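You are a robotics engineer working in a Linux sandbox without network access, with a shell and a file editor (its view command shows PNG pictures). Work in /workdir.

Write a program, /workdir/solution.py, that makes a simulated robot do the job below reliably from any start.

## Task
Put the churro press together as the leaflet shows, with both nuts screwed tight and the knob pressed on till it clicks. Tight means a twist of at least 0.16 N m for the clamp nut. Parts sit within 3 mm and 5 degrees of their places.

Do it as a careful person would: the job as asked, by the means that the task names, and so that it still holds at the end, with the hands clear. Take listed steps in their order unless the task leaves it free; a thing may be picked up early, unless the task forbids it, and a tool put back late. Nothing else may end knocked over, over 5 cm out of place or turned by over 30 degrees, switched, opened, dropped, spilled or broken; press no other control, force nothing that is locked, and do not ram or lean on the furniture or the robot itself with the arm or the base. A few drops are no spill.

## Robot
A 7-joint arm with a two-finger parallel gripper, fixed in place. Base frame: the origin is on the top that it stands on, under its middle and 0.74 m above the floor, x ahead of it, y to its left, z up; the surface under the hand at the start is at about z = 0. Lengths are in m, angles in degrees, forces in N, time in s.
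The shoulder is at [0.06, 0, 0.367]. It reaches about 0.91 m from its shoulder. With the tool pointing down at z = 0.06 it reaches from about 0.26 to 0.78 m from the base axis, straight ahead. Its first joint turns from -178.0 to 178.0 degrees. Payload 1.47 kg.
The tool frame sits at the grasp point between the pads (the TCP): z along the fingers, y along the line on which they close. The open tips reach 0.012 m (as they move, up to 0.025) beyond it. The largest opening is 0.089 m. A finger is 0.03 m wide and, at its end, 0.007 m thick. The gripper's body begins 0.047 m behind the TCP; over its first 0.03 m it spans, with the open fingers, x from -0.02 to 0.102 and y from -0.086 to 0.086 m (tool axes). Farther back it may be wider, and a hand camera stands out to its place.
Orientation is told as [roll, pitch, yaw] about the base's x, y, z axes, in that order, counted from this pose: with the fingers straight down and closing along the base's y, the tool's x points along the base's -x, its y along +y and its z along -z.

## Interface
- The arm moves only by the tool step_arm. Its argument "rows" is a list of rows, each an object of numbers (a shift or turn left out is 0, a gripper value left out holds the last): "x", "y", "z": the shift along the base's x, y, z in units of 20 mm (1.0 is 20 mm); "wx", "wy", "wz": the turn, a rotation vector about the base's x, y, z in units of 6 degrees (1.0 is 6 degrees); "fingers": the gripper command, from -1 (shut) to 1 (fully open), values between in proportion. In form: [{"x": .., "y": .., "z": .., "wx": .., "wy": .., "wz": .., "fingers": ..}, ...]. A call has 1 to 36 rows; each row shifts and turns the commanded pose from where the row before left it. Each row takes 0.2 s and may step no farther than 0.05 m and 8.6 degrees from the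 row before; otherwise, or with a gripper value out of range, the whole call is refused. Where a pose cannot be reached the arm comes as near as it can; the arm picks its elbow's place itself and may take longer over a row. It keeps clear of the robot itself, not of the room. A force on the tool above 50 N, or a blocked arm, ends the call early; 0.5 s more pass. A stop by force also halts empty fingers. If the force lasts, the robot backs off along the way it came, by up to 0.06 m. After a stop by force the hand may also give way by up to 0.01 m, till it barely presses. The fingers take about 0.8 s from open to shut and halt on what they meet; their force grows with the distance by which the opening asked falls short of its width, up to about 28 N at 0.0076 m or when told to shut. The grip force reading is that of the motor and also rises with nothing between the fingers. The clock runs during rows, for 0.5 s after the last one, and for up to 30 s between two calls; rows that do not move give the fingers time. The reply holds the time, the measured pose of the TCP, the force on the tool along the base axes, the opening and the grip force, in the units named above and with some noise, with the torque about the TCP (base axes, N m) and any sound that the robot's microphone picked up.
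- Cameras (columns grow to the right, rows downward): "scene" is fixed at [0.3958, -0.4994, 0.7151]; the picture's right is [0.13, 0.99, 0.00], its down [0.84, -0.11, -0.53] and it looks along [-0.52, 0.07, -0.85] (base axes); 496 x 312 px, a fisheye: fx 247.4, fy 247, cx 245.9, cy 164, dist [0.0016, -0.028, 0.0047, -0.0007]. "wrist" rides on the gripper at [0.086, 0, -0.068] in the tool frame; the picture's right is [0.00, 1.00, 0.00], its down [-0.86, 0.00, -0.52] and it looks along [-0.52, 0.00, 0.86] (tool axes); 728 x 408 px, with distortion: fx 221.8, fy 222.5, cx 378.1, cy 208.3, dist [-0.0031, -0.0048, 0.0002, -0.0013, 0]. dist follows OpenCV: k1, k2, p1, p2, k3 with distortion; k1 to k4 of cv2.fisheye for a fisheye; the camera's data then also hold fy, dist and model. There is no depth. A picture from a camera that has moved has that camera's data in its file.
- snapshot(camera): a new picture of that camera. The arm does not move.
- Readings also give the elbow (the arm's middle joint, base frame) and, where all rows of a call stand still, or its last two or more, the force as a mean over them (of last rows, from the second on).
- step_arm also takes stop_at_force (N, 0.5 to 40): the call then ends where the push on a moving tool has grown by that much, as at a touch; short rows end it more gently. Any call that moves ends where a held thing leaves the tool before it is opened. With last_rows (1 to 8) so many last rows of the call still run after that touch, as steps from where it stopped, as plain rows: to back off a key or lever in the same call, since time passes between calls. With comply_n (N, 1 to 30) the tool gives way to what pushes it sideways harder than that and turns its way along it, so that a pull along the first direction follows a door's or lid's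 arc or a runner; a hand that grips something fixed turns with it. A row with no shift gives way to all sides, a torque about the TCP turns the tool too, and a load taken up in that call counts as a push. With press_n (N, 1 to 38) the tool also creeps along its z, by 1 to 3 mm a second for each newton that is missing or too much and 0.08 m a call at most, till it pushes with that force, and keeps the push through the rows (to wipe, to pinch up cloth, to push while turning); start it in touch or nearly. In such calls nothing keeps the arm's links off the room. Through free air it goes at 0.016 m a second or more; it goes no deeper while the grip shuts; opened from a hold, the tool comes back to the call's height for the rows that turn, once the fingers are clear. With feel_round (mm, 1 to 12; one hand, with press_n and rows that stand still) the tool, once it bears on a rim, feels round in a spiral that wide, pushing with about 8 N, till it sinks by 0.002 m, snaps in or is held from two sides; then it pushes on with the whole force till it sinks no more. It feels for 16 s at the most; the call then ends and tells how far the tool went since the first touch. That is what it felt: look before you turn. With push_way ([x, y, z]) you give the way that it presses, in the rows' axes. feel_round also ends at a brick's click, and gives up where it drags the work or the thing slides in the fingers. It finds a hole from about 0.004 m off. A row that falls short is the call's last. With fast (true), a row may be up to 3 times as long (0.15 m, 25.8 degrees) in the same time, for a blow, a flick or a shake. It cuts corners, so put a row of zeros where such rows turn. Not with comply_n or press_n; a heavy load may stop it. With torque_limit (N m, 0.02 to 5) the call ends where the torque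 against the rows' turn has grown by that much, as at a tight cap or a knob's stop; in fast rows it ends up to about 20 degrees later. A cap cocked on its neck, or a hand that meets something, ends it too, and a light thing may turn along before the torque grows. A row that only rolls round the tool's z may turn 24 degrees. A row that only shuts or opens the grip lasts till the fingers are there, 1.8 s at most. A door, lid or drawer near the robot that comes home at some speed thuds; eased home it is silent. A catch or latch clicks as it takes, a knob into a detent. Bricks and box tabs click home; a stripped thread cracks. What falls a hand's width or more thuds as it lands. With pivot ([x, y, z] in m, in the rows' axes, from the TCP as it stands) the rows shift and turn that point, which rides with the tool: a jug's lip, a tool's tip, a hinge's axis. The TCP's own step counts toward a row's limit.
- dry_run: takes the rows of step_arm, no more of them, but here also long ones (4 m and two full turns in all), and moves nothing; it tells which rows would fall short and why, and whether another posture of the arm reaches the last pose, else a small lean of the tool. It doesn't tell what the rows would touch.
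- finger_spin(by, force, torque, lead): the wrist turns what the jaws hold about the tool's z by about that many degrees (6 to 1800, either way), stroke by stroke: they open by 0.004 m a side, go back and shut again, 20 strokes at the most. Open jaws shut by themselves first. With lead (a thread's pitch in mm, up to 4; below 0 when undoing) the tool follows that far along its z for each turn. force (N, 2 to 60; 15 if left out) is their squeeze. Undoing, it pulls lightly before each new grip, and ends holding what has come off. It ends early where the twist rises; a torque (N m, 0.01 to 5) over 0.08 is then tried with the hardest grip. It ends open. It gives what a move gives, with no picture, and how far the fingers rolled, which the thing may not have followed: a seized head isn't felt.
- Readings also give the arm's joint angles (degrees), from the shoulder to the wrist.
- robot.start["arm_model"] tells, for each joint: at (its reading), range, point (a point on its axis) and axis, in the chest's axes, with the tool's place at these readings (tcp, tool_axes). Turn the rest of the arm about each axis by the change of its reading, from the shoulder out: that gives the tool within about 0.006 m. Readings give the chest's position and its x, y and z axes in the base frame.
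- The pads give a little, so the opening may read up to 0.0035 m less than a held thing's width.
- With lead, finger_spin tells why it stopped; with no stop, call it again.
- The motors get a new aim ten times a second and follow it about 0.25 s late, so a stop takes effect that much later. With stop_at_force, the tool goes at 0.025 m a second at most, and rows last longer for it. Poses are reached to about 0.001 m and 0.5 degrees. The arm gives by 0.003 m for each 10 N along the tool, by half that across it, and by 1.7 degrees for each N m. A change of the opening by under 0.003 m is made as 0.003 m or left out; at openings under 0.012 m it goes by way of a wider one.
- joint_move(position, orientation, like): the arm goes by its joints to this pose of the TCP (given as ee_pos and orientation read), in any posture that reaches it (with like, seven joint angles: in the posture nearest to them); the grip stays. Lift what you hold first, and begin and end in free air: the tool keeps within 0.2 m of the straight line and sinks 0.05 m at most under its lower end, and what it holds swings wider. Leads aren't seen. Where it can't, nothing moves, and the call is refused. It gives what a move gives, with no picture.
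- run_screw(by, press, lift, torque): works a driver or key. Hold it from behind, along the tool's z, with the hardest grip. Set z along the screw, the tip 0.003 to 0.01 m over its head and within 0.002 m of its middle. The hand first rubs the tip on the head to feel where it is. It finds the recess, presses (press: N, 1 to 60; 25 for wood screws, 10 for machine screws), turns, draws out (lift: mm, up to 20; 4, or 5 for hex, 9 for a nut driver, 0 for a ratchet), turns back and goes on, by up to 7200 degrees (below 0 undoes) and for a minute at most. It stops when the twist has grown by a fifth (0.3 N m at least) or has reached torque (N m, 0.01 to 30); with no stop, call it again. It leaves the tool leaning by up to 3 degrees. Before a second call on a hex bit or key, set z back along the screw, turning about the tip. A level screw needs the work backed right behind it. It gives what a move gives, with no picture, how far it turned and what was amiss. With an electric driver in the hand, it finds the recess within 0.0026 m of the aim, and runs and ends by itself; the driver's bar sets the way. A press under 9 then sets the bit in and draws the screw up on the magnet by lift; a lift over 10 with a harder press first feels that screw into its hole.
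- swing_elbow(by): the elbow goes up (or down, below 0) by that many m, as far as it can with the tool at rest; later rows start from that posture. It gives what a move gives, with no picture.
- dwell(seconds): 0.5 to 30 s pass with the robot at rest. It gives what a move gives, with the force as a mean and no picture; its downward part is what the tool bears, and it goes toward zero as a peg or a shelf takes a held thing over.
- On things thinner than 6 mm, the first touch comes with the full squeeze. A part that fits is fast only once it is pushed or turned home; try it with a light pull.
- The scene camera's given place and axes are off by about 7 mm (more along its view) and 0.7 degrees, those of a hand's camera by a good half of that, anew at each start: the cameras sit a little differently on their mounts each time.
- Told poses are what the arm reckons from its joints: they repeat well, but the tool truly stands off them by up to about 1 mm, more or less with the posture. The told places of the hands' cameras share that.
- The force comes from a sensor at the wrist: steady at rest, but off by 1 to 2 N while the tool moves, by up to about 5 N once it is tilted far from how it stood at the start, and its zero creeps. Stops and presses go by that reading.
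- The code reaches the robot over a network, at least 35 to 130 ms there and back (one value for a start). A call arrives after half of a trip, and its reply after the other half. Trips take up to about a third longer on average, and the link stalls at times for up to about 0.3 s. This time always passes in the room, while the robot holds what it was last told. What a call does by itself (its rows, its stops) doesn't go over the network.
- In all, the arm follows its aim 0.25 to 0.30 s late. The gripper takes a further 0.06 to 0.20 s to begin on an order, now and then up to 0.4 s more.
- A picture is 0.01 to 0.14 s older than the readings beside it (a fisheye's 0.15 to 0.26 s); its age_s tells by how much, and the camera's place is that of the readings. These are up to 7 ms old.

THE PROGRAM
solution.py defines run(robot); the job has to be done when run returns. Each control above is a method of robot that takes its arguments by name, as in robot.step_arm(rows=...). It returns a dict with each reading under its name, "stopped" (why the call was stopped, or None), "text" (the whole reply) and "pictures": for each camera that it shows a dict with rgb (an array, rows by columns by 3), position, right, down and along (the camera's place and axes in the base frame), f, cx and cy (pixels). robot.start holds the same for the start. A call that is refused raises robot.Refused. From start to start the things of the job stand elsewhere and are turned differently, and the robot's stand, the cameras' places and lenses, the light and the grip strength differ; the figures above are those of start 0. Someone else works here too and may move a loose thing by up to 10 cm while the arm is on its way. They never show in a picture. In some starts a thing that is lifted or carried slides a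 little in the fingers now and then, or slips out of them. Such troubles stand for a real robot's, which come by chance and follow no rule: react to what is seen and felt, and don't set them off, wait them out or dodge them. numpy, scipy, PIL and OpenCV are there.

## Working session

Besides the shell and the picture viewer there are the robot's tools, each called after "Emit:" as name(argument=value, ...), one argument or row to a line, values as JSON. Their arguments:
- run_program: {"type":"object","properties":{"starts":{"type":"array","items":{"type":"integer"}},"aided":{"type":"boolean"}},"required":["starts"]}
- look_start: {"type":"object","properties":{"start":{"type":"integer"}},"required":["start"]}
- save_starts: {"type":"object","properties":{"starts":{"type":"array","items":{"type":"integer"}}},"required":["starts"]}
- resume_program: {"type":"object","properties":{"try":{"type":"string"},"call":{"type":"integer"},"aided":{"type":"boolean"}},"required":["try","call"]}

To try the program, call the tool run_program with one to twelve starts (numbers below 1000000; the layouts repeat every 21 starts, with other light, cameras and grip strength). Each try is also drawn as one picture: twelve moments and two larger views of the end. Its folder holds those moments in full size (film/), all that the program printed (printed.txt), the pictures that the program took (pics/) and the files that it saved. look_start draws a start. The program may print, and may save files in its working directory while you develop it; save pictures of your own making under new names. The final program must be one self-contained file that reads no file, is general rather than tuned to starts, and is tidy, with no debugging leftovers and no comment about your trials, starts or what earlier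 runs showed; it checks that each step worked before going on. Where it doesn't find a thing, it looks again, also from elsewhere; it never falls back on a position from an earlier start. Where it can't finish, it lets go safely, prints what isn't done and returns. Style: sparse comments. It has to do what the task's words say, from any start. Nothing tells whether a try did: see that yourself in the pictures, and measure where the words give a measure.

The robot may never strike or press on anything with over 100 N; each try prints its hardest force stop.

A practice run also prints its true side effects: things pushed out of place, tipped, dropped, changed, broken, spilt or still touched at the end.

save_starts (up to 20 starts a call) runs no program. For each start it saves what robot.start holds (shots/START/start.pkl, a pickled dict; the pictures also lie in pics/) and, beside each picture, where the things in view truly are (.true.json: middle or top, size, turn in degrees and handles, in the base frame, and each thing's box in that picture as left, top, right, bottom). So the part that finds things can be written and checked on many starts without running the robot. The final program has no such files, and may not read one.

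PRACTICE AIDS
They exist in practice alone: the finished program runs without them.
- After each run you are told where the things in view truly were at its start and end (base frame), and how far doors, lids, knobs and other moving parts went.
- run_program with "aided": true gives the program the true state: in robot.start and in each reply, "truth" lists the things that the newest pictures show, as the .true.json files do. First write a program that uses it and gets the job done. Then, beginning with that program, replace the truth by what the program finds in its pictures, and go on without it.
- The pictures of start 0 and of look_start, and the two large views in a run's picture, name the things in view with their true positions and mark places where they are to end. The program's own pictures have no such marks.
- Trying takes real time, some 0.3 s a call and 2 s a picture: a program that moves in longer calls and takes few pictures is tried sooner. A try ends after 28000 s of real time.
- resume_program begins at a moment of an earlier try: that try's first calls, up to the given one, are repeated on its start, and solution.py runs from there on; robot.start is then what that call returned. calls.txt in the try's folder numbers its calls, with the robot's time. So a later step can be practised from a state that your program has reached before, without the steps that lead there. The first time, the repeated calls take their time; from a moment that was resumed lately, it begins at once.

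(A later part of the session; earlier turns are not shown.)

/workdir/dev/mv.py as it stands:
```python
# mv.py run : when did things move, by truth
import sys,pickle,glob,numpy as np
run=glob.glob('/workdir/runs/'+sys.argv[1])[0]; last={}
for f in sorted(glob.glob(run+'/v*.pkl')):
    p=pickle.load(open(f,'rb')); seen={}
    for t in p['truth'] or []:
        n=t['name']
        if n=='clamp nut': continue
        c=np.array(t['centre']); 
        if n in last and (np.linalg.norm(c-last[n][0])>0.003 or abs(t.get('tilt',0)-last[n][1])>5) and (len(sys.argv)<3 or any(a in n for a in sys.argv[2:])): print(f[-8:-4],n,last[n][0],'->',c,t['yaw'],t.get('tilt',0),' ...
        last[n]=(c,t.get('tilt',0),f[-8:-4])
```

```bash
cd /workdir; python3 dev/mv.py 029_start38 plate; python3 dev/mv.py 029_start37 plate; python3 dev/mv.py 029_start39 plate; python3 dev/mv.py 029_start36 ring; sed -n '/#74 /,/#160 /p' runs/029_start38/log.txt | grep "^[<>!]\|fit\|picture" | cut -c1-150 | awk 'NR>14'
```

```text
v020 bridge plate [ 0.31  -0.154  0.006] -> [ 0.418 -0.162  0.016] -46.0 24 since v019 
v037 bridge plate [ 0.417 -0.163  0.016] -> [ 0.334 -0.165  0.006] -47.0 0 since v036 
v038 bridge plate [ 0.334 -0.165  0.006] -> [ 0.325 -0.164  0.006] -48.0 0 since v037 
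v042 bridge plate [ 0.325 -0.164  0.006] -> [ 0.359 -0.144  0.006] -38.0 0 since v041 
v052 bridge plate [ 0.359 -0.145  0.006] -> [ 0.504 -0.14   0.276] -45.0 0 since v051 held
v053 bridge plate [ 0.504 -0.14   0.276] -> [ 0.504 -0.14   0.081] -46.0 0 since v052 held
v022 bridge plate [ 0.187 -0.042  0.006] -> [-0.002 -0.461  0.006] -14.0 0 since v021 
v026 bridge plate [-0.002 -0.462  0.006] -> [ 0.321 -0.305  0.275] 24.0 0 since v025 held
v027 bridge plate [ 0.321 -0.305  0.275] -> [ 0.321 -0.305  0.081] 24.0 0 since v026 held
v023 bridge plate [0.209 0.044 0.006] -> [ 0.303 -0.14   0.006] -63.0 0 since v022 
v026 bridge plate [ 0.302 -0.139  0.006] -> [ 0.54  -0.094  0.276] 49.0 0 since v025 held
v027 bridge plate [ 0.54  -0.094  0.276] -> [ 0.539 -0.092  0.081] 50.0 0 since v026 held
v040 seal ring [0.344 0.334 0.004] -> [0.428 0.366 0.004] -98.0 0 since v039 
v045 seal ring [0.427 0.366 0.004] -> [ 0.384 -0.021  0.004] 166.0 0 since v044 
v055 seal ring [ 0.383 -0.021  0.004] -> [ 0.219 -0.116  0.146] -108.0 0 since v054 held
v056 seal ring [ 0.219 -0.116  0.146] -> [ 0.219 -0.116  0.104] -107.0 0 since v055 
< survey (v20 v21 v22 v23 v24 v25 v26)
< search True
   #102 picture v027
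   #105 picture v028
> locate (v27 v28) plate
  fit <417.7 -160.4 0.0 h135.6 t0.0> inhand <-3.7 -30.0 87.5 h0.4 t180.0> 0.26
  fit <417.7 -160.4 0.0 h135.6 t0.0> inhand <-3.6 -30.0 87.5 h0.4 t180.0> 0.26
< locate None
   #108 picture v029
< hover_over None
> hover_over plate (<400.2 -184.4 26.8 h136.0 t180.0>)
   #111 picture v030
   #114 picture v031
> locate (v30 v31) plate
  fit <411.4 -154.0 0.0 h135.7 t0.0> inhand <-4.2 -29.9 87.4 h0.2 t180.0> 0.23
  fit <411.4 -154.0 0.0 h135.7 t0.0> inhand <-4.2 -29.9 87.4 h0.2 t180.0> 0.22
< locate None
   #117 picture v032
< hover_over None
> hover_over plate (<400.2 -184.4 26.8 h136.0 t180.0> <394.2 -178.4 26.8 h136.0 t180.0>)
   #122 picture v033
   #125 picture v034
> locate (v33 v34) plate
  fit <417.3 -161.8 0.0 h134.1 t0.0> inhand <-7.0 28.6 87.7 h177.9 t179.7> 0.60
  fit <417.3 -161.8 0.0 h134.1 t0.0> inhand <-7.0 28.6 87.7 h177.9 t179.7> 0.60
< locate <417.3 -161.8 0.0 h134.1 t0.0>
< hover_over (<400.9 -177.6 26.8 h-45.9 t180.0> ((0 0.0228) 0 0.0083 0.002 0.016 True) True)
> close_on plate (<400.9 -177.6 26.8 h-45.9 t180.0> ((0 0.0228) 0 0.0083 0.002 0.016 True) True)
   #129 picture v035
  fit <415.8 -163.5 1.1 h134.1 t0.0> inhand <1.5 20.9 27.3 h-180.0 t179.5> 0.27
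< close_on False <0.2 -22.9 25.3 h0.0 t179.8>
> hover_over plate (<400.2 -184.4 26.8 h136.0 t180.0> <394.2 -178.4 26.8 h136.0 t180.0> <400.9 -177.6 26.8 h-45.9 t180.0>)
   #137 picture v036
   #140 picture v037
> locate (v36 v37) plate
< locate None
   #143 picture v038
< hover_over None
> hover_over plate (<400.2 -184.4 26.8 h136.0 t180.0> <394.2 -178.4 26.8 h136.0 t180.0> <400.9 -177.6 26.8 h-45.9 t180.0> <400.9 
   #148 picture v039
   #151 picture v040
> locate (v39 v40) plate
  fit <324.4 -164.7 0.0 h132.5 t0.0> inhand <-4.0 -22.8 86.9 h179.3 t179.9> 0.89
  fit <324.4 -164.7 0.0 h132.5 t0.0> inhand <-4.0 -22.8 86.9 h179.3 t179.9> 0.89
< locate <324.4 -164.7 0.0 h132.5 t0.0>
< hover_over (<341.2 -149.3 26.8 h-47.5 t180.0> ((0 -0.0228) 0 0.0083 0.002 0.016 True) True)
> close_on plate (<341.2 -149.3 26.8 h-47.5 t180.0> ((0 -0.0228) 0 0.0083 0.002 0.016 True) True)
   #155 picture v041
  fit <324.7 -165.0 1.3 h132.7 t0.0> inhand <0.0 -23.1 25.2 h-179.9 t179.8> 0.97
< close_on True <0.0 -23.1 25.2 h-179.9 t179.8>
< take None
> put_in plate
> turn_for plate
< turn_for 3.142
! put_in Failed the part slipped out of the fingers
> mend plate
< mend False
> take plate
> hover_over plate ()
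> search plate
```

```bash
cd /workdir; ls; wc -l src/*; cat build.sh; cat src/a_geom.py src/b_arm.py
```

```text
L
S
build.sh
dev
pics
runs
shots
solution.py
src
start0
  192 src/a_geom.py
  138 src/b_arm.py
  121 src/c_parts.py
  325 src/d_vision.py
  193 src/e_table.py
  209 src/f_plan.py
  251 src/g_hand.py
  267 src/h_job.py
 1696 total
#!/bin/bash
cd /workdir
if [ "$1" = final ]; then cat src/[a-z]_*.py > solution.py; else cat src/[a-z]_*.py dev/hook.py "$@" > solution.py; fi
python3 -c "import ast;ast.parse(open('solution.py').read())"
"""Puts the churro press together, guided by the wrist camera and the force sensor."""
from collections import namedtuple
from contextlib import suppress
from functools import cached_property, lru_cache
from itertools import islice, product

import cv2
import numpy as np
from scipy.ndimage import gaussian_filter1d
from scipy.spatial.transform import Rotation

UP = np.array([0.0, 0.0, 1.0])
DOWN = np.diag([1.0, -1.0, -1.0])  # fingers down, camera towards +x
SHOULDER = np.array([0.06, 0.0, 0.367])
FULL_OPEN = 0.089


class Failed(Exception):
    """A step did not work."""


# ---------------------------------------------------------------- geometry

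def rotation(vector):
    return cv2.Rodrigues(np.asarray(vector, float))[0]


def rotvec(matrix):
    return Rotation.from_matrix(matrix).as_rotvec()


def about_z(angle):
    return rotation(UP * angle)


def wrap(angle):
    return (angle + np.pi) % (2 * np.pi) - np.pi


def unit(vector):
    return vector / max(np.linalg.norm(vector), 1e-9)


def frame(position, axes=None):
    pose = np.eye(4)
    pose[:len(position), 3] = position
    if axes is not None:
        pose[:3, :3] = axes
    return pose


def flat(x, y, yaw=0.0, z=0.0):
    return frame([x, y, z], about_z(yaw))


def shifted(pose, by):
    return frame(by) @ pose


def raised(pose, by):
    return shifted(pose, UP * by)


def inverse(pose):
    return np.linalg.inv(pose)


def apply(pose, points):
    return np.asarray(points) @ pose[:3, :3].T + pose[:3, 3]


def heading(pose):
    return np.arctan2(pose[1, 0], pose[0, 0])


def gap(a, b):
    return np.linalg.norm(a[:2, 3] - b[:2, 3])


def swing(start, end):
    """The shortest rotation vector from one direction to another."""
    axis = np.cross(start, end)
    return unit(axis) * np.arctan2(np.linalg.norm(axis), start @ end)


def to_polar(pose):
    """Azimuth, radius, height, radial and sideways lean, and wrist roll of a tool pose."""
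    x, y = pose[:2, 3] - SHOULDER[:2]
    azimuth = np.arctan2(y, x)
    local = about_z(-azimuth) @ pose[:3, :3]
    lean = swing(-UP, local[:, 2])
    roll = heading(rotation(-lean) @ local)
    return np.array([azimuth, np.hypot(x, y), pose[2, 3], -lean[1], lean[0], roll])


def from_polar(azimuth, radius, height, outward=0.0, sideways=0.0, roll=0.0):
    turn = about_z(azimuth)
    axes = turn @ rotation([sideways, -outward, 0]) @ about_z(roll) @ DOWN
    return frame(turn @ [radius, 0, height] + [*SHOULDER[:2], 0], axes)


# ---------------------------------------------------------------- the robot's body

UPPER_ARM, FOREARM, FOREARM_BEND = 0.2977, 0.3512, np.radians(12.75)
WRIST_BACK, WRIST_ASIDE, STRETCH = 0.2467, 0.076, 0.644
Posture = namedtuple('Posture', 'joints spheres')


def posture(pose):
    """Joint angles and link spheres for a tool pose with the elbow up; None out of reach."""
    along = pose[:3, 2]
    bend = pose[:3, 3] - WRIST_BACK * along
    outward = unit((bend - SHOULDER) * [1, 1, 0])
    aside = unit(outward - outward @ along * along)
    for _ in range(6):
        wrist = bend - WRIST_ASIDE * aside
        span = wrist - SHOULDER
        outward = unit(span * [1, 1, 0])
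        length = np.clip(np.linalg.norm(span), 0.14, STRETCH)
        pitch = np.arctan2(span @ outward, span[2])
        upper = pitch - np.arccos((UPPER_ARM ** 2 + length ** 2 - FOREARM ** 2) / (2 * UPPER_ARM * length))
        lower = pitch + np.arccos((FOREARM ** 2 + length ** 2 - UPPER_ARM ** 2) / (2 * FOREARM * length))
        lower += FOREARM_BEND
        forearm = np.sin(lower) * outward + np.cos(lower) * UP
        aside = unit(0.1 * aside + np.sign(forearm @ aside) * (forearm - forearm @ along * along))
    hinge, level = np.cross(aside, along), np.cross(UP, outward)
    if not 0.09 < np.linalg.norm(span) < STRETCH or hinge @ level < 0.3:
        return None
    joints = np.degrees([np.arctan2(outward[1], outward[0]), upper - 0.177, 0, lower - upper + 0.177,
                         np.arctan2(np.cross(level, hinge) @ forearm, level @ hinge),
                         np.arctan2(forearm @ aside, forearm @ along),
                         np.arctan2(-aside @ pose[:3, 1], aside @ pose[:3, 0])])
    elbow = SHOULDER + UPPER_ARM * (np.sin(upper) * outward + np.cos(upper) * UP)
    spheres = [[*elbow, 0.065], [*bend, 0.042], [*(bend + wrist) / 2, 0.042]]
    spheres += [[*wrist + hinge * side, 0.04] for side in (-0.04, 0.04)]
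    spheres += [[*wrist - forearm * back, min(0.04 + back / 4, 0.052)] for back in np.arange(0, 0.33, 0.025)]
    return Posture(joints, np.array(spheres))


def tip_reach(opening):
    """How far the fingertips stand beyond the TCP."""
    return np.interp(opening, [0, 0.018, 0.036, 0.053, 0.071, 0.089],
                     [0.0246, 0.0251, 0.0245, 0.0225, 0.0183, 0.0123])


@lru_cache(maxsize=None)
def finger_spheres(opening):
    tip = tip_reach(opening)
    profile = [(0.0035, 0.0035, 0.0035), (0.0035, 0.01, 0.0035), (0.006, 0.018, 0.006), (0.007, 0.028, 0.007),
               (0.011, 0.042, 0.011), (0.02, 0.058, 0.013), (0.029, 0.075, 0.014)]
    return np.array([[x * (0.016 - size), side * (opening / 2 + out), tip - back, size]
                     for out, back, size in profile for side in (-1, 1) for x in (-1, -0.33, 0.33, 1)])


HAND_SPHERES = np.array(
    [[0, y, -0.067, 0.021] for y in np.linspace(-0.04, 0.04, 5)]
    + [[0, y, z, 0.038] for y in (-0.018, 0, 0.018) for z in (-0.1, -0.125)]
    + [[0, 0, z, 0.05] for z in (-0.15, -0.175)] + [[0, 0, z, 0.042] for z in (-0.2, -0.225)]
    + [[x, 0, z, 0.008] for x in np.arange(0.03, 0.09, 0.01) for z in (-0.062, -0.085)]
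    + [[0.1, 0, -0.066, 0.02], [0.1, 0, -0.082, 0.018], [-0.04, 0, -0.098, 0.021], [-0.04, 0, -0.112, 0.021]])


def placed(pose, spheres):
    return np.c_[apply(pose, spheres[:, :3]), spheres[:, 3]]


def column(pose, half, top, corner=0.0, at=(0, 0), bottom=-1.0):
    """An obstacle: an upright box with rounded corners."""
    x, y, _ = apply(pose, [*at, 0])
    return [x, y, heading(pose), half[0] - corner, half[1] - corner, corner, top, bottom]


def pillar(pose, radius, top, at=(0, 0)):
    return column(pose, (radius, radius), top, radius, at)


def clearance(spheres, columns):
    if not len(columns):
        return 1.0
    x, y, yaw, half_x, half_y, corner, top, bottom = np.array(columns).T
    dx, dy = spheres[:, :1] - x, spheres[:, 1:2] - y
    u = abs(dx * np.cos(yaw) + dy * np.sin(yaw)) - half_x
    v = abs(dy * np.cos(yaw) - dx * np.sin(yaw)) - half_y
    side = np.hypot(u.clip(0), v.clip(0)) + np.maximum(u, v).clip(None, 0) - corner
    over = np.maximum(spheres[:, 2:3] - top, bottom - spheres[:, 2:3])
    distance = np.hypot(side.clip(0), over.clip(0)) + np.maximum(side, over).clip(None, 0)
    return (distance - spheres[:, 3:]).min()


MOUNT = [column(flat(0, 0.04), (0.138, 0.17), 0.1, bottom=0.055), pillar(flat(0, 0), 0.125, 0.1),
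         pillar(flat(*SHOULDER[:2]), 0.066, 0.42), pillar(flat(-0.1, 0.19), 0.05, 1.0)]


# ---------------------------------------------------------------- moving

class Refusal(Failed):
    """The robot did not take a call."""


def rows_along(start, poses):
    rows = []
    for pose in poses:
        shift = (pose[:3, 3] - start[:3, 3]) / 0.02
        turn = np.degrees(rotvec(pose[:3, :3] @ start[:3, :3].T)) / 6
        rows.append(dict(zip(('x', 'y', 'z', 'wx', 'wy', 'wz'), map(float, [*shift, *turn]))))
        start = pose
    return rows


def between(start, end, step):
    shift, turn = end[:3, 3] - start[:3, 3], rotvec(end[:3, :3] @ start[:3, :3].T)
    count = int(max(np.linalg.norm(shift) / step, np.linalg.norm(turn) / 0.145) + 0.999) or 1
    return [frame(start[:3, 3] + shift * s, rotation(turn * s) @ start[:3, :3])
            for s in np.arange(1, count + 1) / count]


def within_reach(polar):
    """The pose, drawn in or pushed out as far as the arm needs it."""
    polar = np.array(polar)
    polar[1] = max(polar[1], np.interp(polar[2], [0.08, 0.28], [0.0, 0.22]))
    pose = from_polar(*polar)
    while posture(pose) is None and np.linalg.norm(apply(pose, -WRIST_BACK * UP) - SHOULDER) > 0.6 and polar[1] > 0.4:
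        polar[1] -= 0.004
        pose = from_polar(*polar)
    return pose


def leg(start, end):
    """Poses round the base from one polar pose to another, with the wrist inside its range."""
    change = end - start
    shift = np.linalg.norm(change[:3] * [max(start[1], end[1]), 1, 1])
    turn = abs(change[0] + change[5]) + np.hypot(*change[3:5])
    count = int(max(shift / 0.042, turn / 0.135, abs(change[5]) / 0.2) + 0.99)
    return [within_reach(start + change * step / count) for step in range(1, count + 1)]


def route(start, end, height, inside=1.0, erect=False):
    """The poses up to a height, across and down. It turns no farther out than inside, if erect with no lean."""
    a, b = to_polar(start), to_polar(end)
    corners = [np.r_[p[0], min(p[1], limit), max(p[2], height), p[3:5] * lean, p[5]]
               for p, limit, lean in ((a, 1, 1), (a, inside, not erect), (b, inside, not erect), (b, 1, 1))]
    across = [pose for p, q in zip(corners, corners[1:]) for pose in leg(p, q)]
    return leg(a, corners[0]), across, leg(corners[-1], b)[:-1] + [end]


def euler(pose):
    return Rotation.from_matrix(pose[:3, :3] @ np.diag([-1, 1, -1])).as_euler('xyz', degrees=True).tolist()


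class Arm:
    def __init__(self, robot):
        self.robot = robot
        self.reading = robot.start
        self.aim = self.pose
        self.holding = self.clicked = False

    @property
    def pose(self):
        axes = Rotation.from_euler('xyz', self.reading['orientation'], degrees=True).as_matrix()
        return frame(self.reading['ee_pos'], axes @ np.diag([-1, 1, -1]))

    @property
    def opening(self):
        return self.reading['opening']

    @property
    def bumped(self):
        return any(word in (self.reading['stopped'] or '') for word in ('force', 'blocked'))

    def call(self, control, **arguments):
        try:
            self.reading = getattr(self.robot, control)(**arguments)
        except self.robot.Refused as refusal:
            raise Refusal(f'the robot refused a move ({refusal})')
        self.clicked |= any(f'heard: {sound}' in self.reading['text'] for sound in ('snap', 'click'))
        if self.holding and 'left the tool' in self.reading['text']:
            self.aim, self.holding = self.pose, False
            raise Failed('the part slipped out of the fingers')

    def follow(self, poses, still=0, **options):
        """Runs through the poses; False if the arm was stopped or fell short."""
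        poses = [step for a, b in zip([self.aim] + poses, poses) for step in between(a, b, 0.049)]
        poses += poses[-1:] * still
        for first in range(0, len(poses), 36):
            batch = poses[first:first + 36]
            self.call('step_arm', rows=rows_along(self.aim, batch), **options)
            self.aim = batch[-1]
            if self.reading['stopped'] or np.linalg.norm(self.pose[:3, 3] - self.aim[:3, 3]) > 0.004:
                self.aim = self.pose
                return False
        return True

    def move(self, pose, step=0.04, **options):
        return self.follow(between(self.aim, pose, step), **options)

    def lift(self, by, step=0.02):
        return self.move(raised(self.aim, by), step)

    def can_follow(self, poses, opening):
        rows = rows_along(self.aim, poses[::-int(len(poses) / 30 + 1)][::-1])
        rows[0]['fingers'] = 2 * opening / FULL_OPEN - 1
        try:
            return 'fall short' not in self.robot.dry_run(rows=rows)['text']
        except self.robot.Refused:
            return False

    def repose(self, pose):
        """Goes by the joints to the pose, with the elbow up."""
        with suppress(Refusal):
            self.call('joint_move', position=pose[:3, 3].tolist(), orientation=euler(pose),
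                      like=posture(pose).joints.tolist())
            self.aim = pose

    @property
    def drift(self):
        """How many degrees the joints are off the planned posture."""
        plan = posture(self.aim)
        return abs(plan.joints - self.reading['joint angles']).max() if plan else 0.0

    def straighten(self):
        """Brings the elbow back up; a large change of posture has to wait till the tool is high."""
        if 12 < self.drift < (60 if self.aim[2, 3] < 0.35 else 360):
            self.repose(self.aim)

    def grip(self, opening):
        self.call('step_arm', rows=[{'fingers': float(np.clip(2 * opening / FULL_OPEN - 1, -1, 1))}])

    def rest(self, seconds=0.5):
        self.call('dwell', seconds=seconds)
```

```bash
cd /workdir; cat src/c_parts.py src/f_plan.py
```

```text
# ---------------------------------------------------------------- the parts
# Each has its origin under its middle and x along its length.

ALL, NEAR, FAR = 0, 1, -1


def edge(half, corner, z, side=ALL, at=0.0):
    """Points, outward normals and visible side of a level outline."""
    rows = []
    inner = np.array(half) - corner
    for quarter, sign in enumerate(([1, 1], [-1, 1], [-1, -1], [1, -1])):
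        start = quarter * np.pi / 2
        count = int(np.clip(corner / 0.0018, 4, 14))
        for angle in start + (np.arange(count) + 0.5) / count * np.pi / 2:
            normal = np.array([np.cos(angle), np.sin(angle)])
            rows.append([*inner * sign + corner * normal, z, *normal, 0, side])
        normal, length = np.array([np.cos(start), np.sin(start)]), inner[1 - quarter % 2]
        for s in np.linspace(-length, length, int(length / 0.0016)):
            rows.append([*normal * half + s * normal[::-1], z, *normal, 0, side])
    return np.array(rows) + [at, 0, 0, 0, 0, 0, 0]


def circle(radius, z, side=ALL, at=0.0):
    return edge((radius, radius), radius, z, side, at)


Solid = namedtuple('Solid', 'half corner bottom top at', defaults=[0.0])


def drum(radius, bottom, top, at=0.0):
    return Solid((radius, radius), radius, bottom, top, at)


class Part:
    """A part's shape and looks; tilts are those in degrees at which it can come to rest."""

    def __init__(self, colour, level, solids, edges, hole=0.0, tilts=(0,)):
        self.colour, self.level, self.solids, self.hole, self.tilts = colour, level, solids, hole, np.radians(tilts)
        self.flank = 'grey' if colour in ('bright line', 'pale') else colour
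        self.edges = np.vstack(edges)
        self.half, self.corner = max(solids)[:2]
        self.height = max(solid.top for solid in solids)
        self.long = self.half[0] > self.half[1]
        self.hulls = [np.vstack([edge(solid.half, solid.corner, z, at=solid.at)[::2, :3] for z in solid[2:4]])
                      for solid in solids]
        self.points = np.vstack(self.hulls)
        self.spheres = np.unique([[x, 0, z, half[1]] for half, _, bottom, top, _ in solids
                                  for x in np.linspace(-1, 1, 7) * (half[0] - half[1])
                                  for z in np.arange(bottom + 0.6 * half[1], max(top, bottom + half[1]), 0.015)], axis=0)

    def middle(self, pose):
        return apply(pose, [0, 0, self.height / 2])

    def resting(self, middle, yaw=0.0, tilt=0.0):
        """Its pose on the table, with its top tilted towards the yaw; of two like ends the far one is the top."""
        if len(self.solids) == 1 and 0 < tilt < 3 and about_z(yaw)[:2, 0] @ (middle[:2] - SHOULDER[:2]) < 0:
            yaw += np.pi
        pose = frame(middle[:2], about_z(yaw) @ rotation([0, tilt, 0])) @ frame([0, 0, -self.height / 2])
        return raised(pose, -apply(pose, self.points)[:, 2].min())


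def slab(colour, half, corner, height, holes, hole=0.0):
    outline = [edge(half, corner, height), edge(half, corner, 0, NEAR)]
    return Part(colour, height / 2, [Solid(half, corner, 0, height)],
                outline + [circle(radius, height, ALL, x) for x, radius in holes], hole)


POST, POST_TOP, POST_SHOULDER, BASE_TOP, ROD_RADIUS = 0.078, 0.245, 0.076, 0.016, 0.0045
POSTS = (-POST, POST)
ROD_END, PAN_MOUTH = circle(0.0036, 0.152), edge((0.0422, 0.0252), 0.0052, 0.017)
PARTS = {
    'stand': Part('teal', 0.01, [Solid((0.11, 0.065), 0.0127, 0, BASE_TOP)]
                  + [drum(radius, 0, top, x) for x in POSTS for radius, top in ((0.01, POST_SHOULDER), (0.004, POST_TOP))],
                  [edge((0.11, 0.065), 0.0127, BASE_TOP, FAR)] + [circle(0.009, POST_SHOULDER, ALL, x) for x in POSTS]
                  + [circle(0.0031, POST_TOP, FAR, x) for x in POSTS]),
    'pan': Part('yellow', 0.009, [Solid((0.045, 0.028), 0.008, 0, 0.018)],
                [edge((0.045, 0.028), 0.008, 0.0173, FAR), edge((0.0422, 0.0252), 0.0052, 0.017, NEAR),
                 edge((0.045, 0.028), 0.008, 0.0022, NEAR)]),
    'plate': slab('grey', (0.094, 0.027), 0.009, 0.012, [(0, 0.0187), (-POST, 0.0049), (POST, 0.0049)], 0.0187),
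    'bar': slab('dark', (0.094, 0.018), 0.008, 0.014, [(0, 0.0058), (-POST, 0.005), (POST, 0.005)]),
    'holder': Part('blue', 0.03, [drum(0.0175, 0, 0.014), drum(0.0295, 0.014, 0.044)],
                   [circle(0.0297, 0.044), circle(0.0297, 0.0138, NEAR)], tilts=(0, 90, 180)),
    'nozzle': Part('yellow', 0.035, [drum(0.011, 0, 0.029), drum(0.025, 0.029, 0.037)],
                   [circle(0.025, 0.037), circle(0.0246, 0.0284, NEAR), circle(0.0107, 0.037)], tilts=(0, 64, 90, 180)),
    'knob': Part('red', 0.025, [drum(0.011, 0, 0.016), drum(0.024, 0.016, 0.028), drum(0.016, 0.028, 0.034)],
                 [circle(0.0235, 0.0283, FAR), circle(0.0236, 0.0162, NEAR)], tilts=(0, 58, 100, 180)),
    'ring': Part('red', 0.004, [drum(0.025, 0, 0.008)],
                 [circle(0.0248, 0.0076, FAR), circle(0.0246, 0.0004, NEAR), circle(0.0179, 0.0073, NEAR),
                  circle(0.0182, 0.0009, FAR)], 0.017),
    'collar': Part('green', 0.006, [drum(0.014, 0, 0.012)],
                   [circle(0.0139, 0.012), circle(0.0135, 0.0012, NEAR), circle(0.0054, 0.012)], tilts=(0, 90)),
    'barrel': Part('bright line', 0.11, [drum(0.0255, 0, 0.11)],
                   [circle(0.0255, 0.11), circle(0.0224, 0.11)], 0.0215, (0, 90)),
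    'plunger': Part('pale', 0.01, [drum(0.0215, 0, 0.016), drum(ROD_RADIUS, 0.016, 0.152)],
                    [circle(0.0213, 0.016), circle(0.0213, 0.0004, NEAR)], tilts=(0, 97)),
    'nut': Part('dark', 0.008, [drum(0.0155, 0, 0.015)],
                [circle(0.0152, 0.015), circle(0.015, 0, NEAR)] + 3 * [circle(0.0042, 0.015)], tilts=(0, 90)),
    'rest': Part('bright line', 0.032, [drum(0.019, 0, 0.032)], [circle(0.019, 0.032), circle(0.012, 0.032)], 0.012),
}


def kind(name):
    return name.split()[-1]


def shape(name):
    return PARTS[kind(name)]


def tilt_of(pose):
    return np.arccos(np.clip(pose[2, 2], -1, 1))


def yaw_of(pose):
    """Like heading, but also for a part that is tilted about its y."""
    return np.arctan2(-pose[0, 1], pose[1, 1])


def upright(pose):
    return tilt_of(pose) < 0.15

# ---------------------------------------------------------------- choosing grips and ways

Grip = namedtuple('Grip', 'at facing width tip spare fits')  # fits: good for putting the part in
Grasp = namedtuple('Grasp', 'hand grip direct')
TIPS = {'holder': 0.025, 'nozzle': 0.025, 'ring': 0.002, 'barrel': 0.083, 'plunger': 0.126, 'nut': 0.003,
        'collar': 0.002, 'knob': 0.014}
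WAISTS = {'pan': 0.009, 'holder': 0.031, 'nozzle': 0.033, 'barrel': 0.07, 'plunger': 0.06, 'nut': 0.0075,
          'collar': 0.006, 'knob': 0.022}
LEANS = (0, 10, 20, 30, 38, 46, 54)
HEIGHTS = (0.1, 0.16, 0.22, 0.28, 0.33, 0.38, 0.43, 0.48)
ENDS, ALL_ROUND = np.radians([0, 180]), np.radians(np.arange(0, 360, 15))


def width_of(name):
    return 2 * ROD_RADIUS if name == 'plunger' else 2 * shape(name).half[1]


def grips(name):
    if name == 'pan':
        return ([Grip((0, y), a, 0.003, 0.007, 0.018, True) for y in (-0.0265, 0.0265) for a in ENDS]
                + [Grip((x, 0), a + np.pi / 2, 0.003, 0.006, 0.018, False) for x in (-0.0435, 0.0435) for a in ENDS]
                + [Grip((x, 0), a, 0.056, 0.003, 0.012, False) for x in (-0.02, 0, 0.02) for a in ENDS])
    along = np.linspace(-0.07, 0.07, 7)
    if name == 'plate':
        return ([Grip((0, y), a, 0.0083, 0.002, 0.016, True) for y in (-0.0228, 0.0228) for a in ENDS]
                + [Grip((x, 0), a, 0.054, 0.002, 0.011, False) for x in along for a in ENDS])
    if name == 'bar':
        return [Grip((x, 0), a, 0.036, 0.002, 0.012, abs(x) < 0.001) for x in along for a in ENDS]
    return [Grip((0, 0), a, width_of(name), TIPS[kind(name)], 0.012, True) for a in ALL_ROUND]


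def grips_as_it_lies(name, pose):
    """A level frame, and in it the grips. A toppled part is taken at its waist."""
    if upright(pose):
        return pose, grips(name)
    x, y, z = apply(pose, UP * WAISTS[kind(name)])
    spots, facings = ((-0.028, 0.028), ENDS) if shape(name).long else ([0], ALL_ROUND if tilt_of(pose) > 3 else ENDS)
    return flat(x, y, yaw_of(pose)), [Grip((along, 0), a, width_of(name), z - 0.009, 0.018, False)
                                      for along in spots for a in facings]


def hand_for(grip, lean=0.0, roll=0.0):
    """The tool pose in the grip's frame. A leaning finger takes the part with its lower corner."""
    axes = about_z(grip.facing) @ rotation([roll, 0, 0]) @ rotation([0, lean, 0]) @ DOWN
    aside = np.interp(abs(lean), [0, 0.26, 0.79], [0, 0.008, 0.013])
    low = (0.015 - aside) * abs(np.sin(lean)) + (grip.width / 2 + 0.012) * abs(np.sin(roll))
    height = max(grip.tip, 0.002 + low)
    tip = np.array([*grip.at, height]) - np.sign(lean) * aside * axes[:, 0]
    return frame(tip - tip_reach(grip.width) * axes[:, 2], axes)


def backed(hand, by=0.06):
    return hand @ frame([0, 0, -by])


def lowest_of(spheres):
    return (spheres[:, 2] - spheres[:, 3]).min()


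def room(hand, opening, obstacles, also=(), load=None):
    """By how much the arm stands clear of the obstacles, beyond a margin; also is only for the hand's body."""
    arm = posture(hand)
    if arm is None or abs(arm.joints[6]) > 162:
        return -1.0
    fingers, body = placed(hand, finger_spheres(round(opening, 3))), placed(hand, HAND_SPHERES)
    gaps = [clearance(fingers, obstacles) - 0.002, clearance(body, obstacles + list(also)) - 0.006,
            clearance(arm.spheres, obstacles + MOUNT[:1]) - 0.008, clearance(np.vstack([fingers, body]), MOUNT) - 0.012,
            lowest_of(body) - 0.006, lowest_of(arm.spheres) - 0.015]
    if load is not None:
        gaps.append(clearance(placed(hand, load), obstacles + MOUNT) - 0.002)
    return min(gaps)


def folded(hand):
    """Whether the pose is so near the base that the elbow is at its stop, or a leaning hand cannot back off."""
    if hand[2, 2] > -0.85:
        back = posture(backed(hand))
        if back is None or clearance(back.spheres[1:5], MOUNT) < 0.045:
            return True
    return posture(hand).joints[3] > 177


def discomfort(hand, margin, roll=0):
    return (0.015 - min(margin, 0.015)) / 0.005 + 10 * (margin < 0) + ((posture(hand).joints[6] - roll) / 150) ** 2


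def settings(name, pose, hand, opening):
    """Tool poses, turned about the closing line, that set the part down; the more upright, the earlier."""
    held, found = inverse(hand) @ pose, []
    for angle in [0] if upright(pose) else np.radians(np.arange(-120, 121, 4)):
        axes = rotation(hand[:3, 1] * angle) @ hand[:3, :3]
        if upright(frame([0], axes) @ held):
            axes = rotation(swing(axes @ held[:3, 2], UP)) @ axes
        turned = frame([0], axes)
        foot = apply(turned @ held, shape(name).points)[:, 2].min()
        fall = max(0, foot - lowest_of(placed(turned, finger_spheres(round(opening, 3)))),
                   foot + 0.008 - lowest_of(placed(turned, HAND_SPHERES)))
        wrist = fall - foot - WRIST_BACK * axes[2, 2] - WRIST_ASIDE * np.hypot(*axes[:2, 2])
        if wrist > 0.075 and fall < 0.012:
            found.append((tilt_of(turned @ held) / 0.1 + fall / 0.004, raised(turned, fall - foot)))
    return sorted(found, key=lambda item: item[0])


def grasps(name, pose, obstacles):
    """The ways to take a part that lies at the pose, the best first."""
    found, itself = [], columns_of(name, pose)
    level, choices = grips_as_it_lies(name, pose)
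    rolls = (0, 6, 11) if shape(name).long and upright(pose) else (0,)
    for effort, lean, roll in sorted((lean / 12 + roll / 2, lean, roll) for lean in LEANS for roll in rolls):
        if found and min(cost for cost, _ in found) < 4 + effort:
            break
        for grip, a, b in product(choices, {lean, -lean}, {roll, -roll}):
            if grip.width * roll > 0.41:
                continue
            hand, opening = level @ hand_for(grip, *np.radians([a, b])), grip.width + grip.spare
            margin = room(hand, opening, obstacles, itself)
            if margin > -0.006 and not folded(hand):
                margin = min(margin, room(backed(hand), opening, obstacles))
                direct = grip.fits and not effort
                outcomes = [(0, hand)] if upright(pose) else settings(name, pose, hand, grip.width)
                if margin > -0.006 and outcomes:
                    detour = 0 if direct else 4 + effort + abs(grip.at[0]) / 0.04 + 2 * outcomes[0][0]
                    found.append((discomfort(hand, margin) + detour, Grasp(hand, grip, direct)))
    return [grasp for _, grasp in sorted(found, key=lambda item: item[0])]


def crossing_room(hand, opening, obstacles, load):
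    spheres = [HAND_SPHERES, finger_spheres(round(opening, 3))] + ([] if load is None else [load])
    spheres, arm = placed(hand, np.vstack(spheres)), posture(hand)
    if arm is None:
        return -1.0
    return min(clearance(spheres, obstacles + MOUNT), clearance(arm.spheres, obstacles), lowest_of(spheres) - 0.025)


def way(start, end, opening, obstacles, load=None, lowest=0.0):
    """The lowest route on which arm and load stay well clear, else the clearest; None if none is clear."""
    best, steep = (-0.004, None), max(start[2, 2], end[2, 2]) > -0.55
    for inside, erect in ((1.0, steep), (1.0, True), (0.45, True), (0.33, True)):
        for height in HEIGHTS:
            if height > max(end[2, 3] - 0.05, lowest):
                legs = route(start, end, height, inside, erect)
                margin = min([crossing_room(pose, opening, obstacles, load) for pose in legs[1]] + [1])
                if margin > 0.02:
                    return legs
                if margin > best[0] + 0.002:
                    best = margin, legs
    return best[1]


def kept_low(start, across, opening, obstacles, load):
    """The same crossing, but rising only where it must."""
    def at(pose, height):
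        return raised(pose, min(height - pose[2, 3], 0))

    def clear(pose):
        return crossing_room(pose, opening, obstacles, load) > 0.025 and not folded(pose)

    poses, height, track = [], start[2, 3], [raised(start, HEIGHTS[-1])] + across
    for here, ahead in zip(track, across):
        before = height
        while height < ahead[2, 3] and not (clear(at(here, height)) and clear(at(ahead, height))):
            height += 0.03
        if height > before:
            foot = poses[-1] if poses else start
            top = raised(foot, min(height, ahead[2, 3]) - foot[2, 3])
            if posture(top) is None:
                return None
            poses += [foot] + between(foot, top, 0.04) + [top]
        poses.append(at(ahead, height))
    return poses + between(poses[-1], across[-1], 0.04)


def way_out(hand, opening, load, obstacles):
    """The shortest level shift after which the load can rise past the robot's mount."""
    choices = [(0.0, np.zeros(3))]
    for length, angle in product(np.arange(0, 0.1, 0.01), np.radians(np.arange(0, 360, 20))):
        shift = about_z(angle) @ [length, 0, 0]
        if clearance(placed(raised(shifted(hand, shift), 0.05), load), MOUNT) > 0.008:
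            margin = min(room(shifted(hand, shift * s), opening, obstacles, load=load) for s in (0.5, 1))
            if not length or margin > 0:
                return shift
            choices.append((1 + margin, shift))
    return max(choices, key=lambda choice: choice[0])[1]


def resting_places(name, held, setting, start, opening, table):
    """Free spots near the start for the setting, from which the part can be taken again from above."""
    part, obstacles = shape(name), table.obstacles(but=name)
    setting = shifted(setting, -part.middle(setting @ held)[:2])
    leaning = setting[2, 2] > -0.97
    pointing = np.arctan2(setting[1, 2], setting[0, 2]) if leaning else to_polar(start)[0]
    spots = [from_polar(a, r, 0) for a in np.radians(np.arange(-100, 101, 5)) for r in np.arange(0.28, 0.68, 0.03)]
    spots.sort(key=lambda spot: gap(spot, start))
    for space, spot in product((0.06, 0.025), spots):
        if outside(spot[:2, 3], table.top) > -0.06 - space:
            continue
        for turn in [0] if setting[2, 2] > -0.7 else np.radians([0, 20, -20, 40, -40, 70, -70]):
            hand = flat(*spot[:2, 3], to_polar(spot)[0] - pointing + turn) @ setting
            body = placed(hand @ held, part.spheres)
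            if outside(body[:, :2], table.top).max() > -0.07 or clearance(body, obstacles + MOUNT) < space:
                continue
            place = flat(*spot[:2, 3], yaw_of(hand @ held))
            again = (place @ hand_for(grip) for grip in grips(name) if grip.fits)
            if (all(room(pose, opening, obstacles) > min(0.01, lowest_of(placed(pose, HAND_SPHERES)) - 0.0065)
                    for pose in (hand, backed(hand), raised(hand, 0.06)))
                    and not folded(hand) and any(room(other, opening, obstacles) > 0.012 for other in again)):
                yield hand
                break
```

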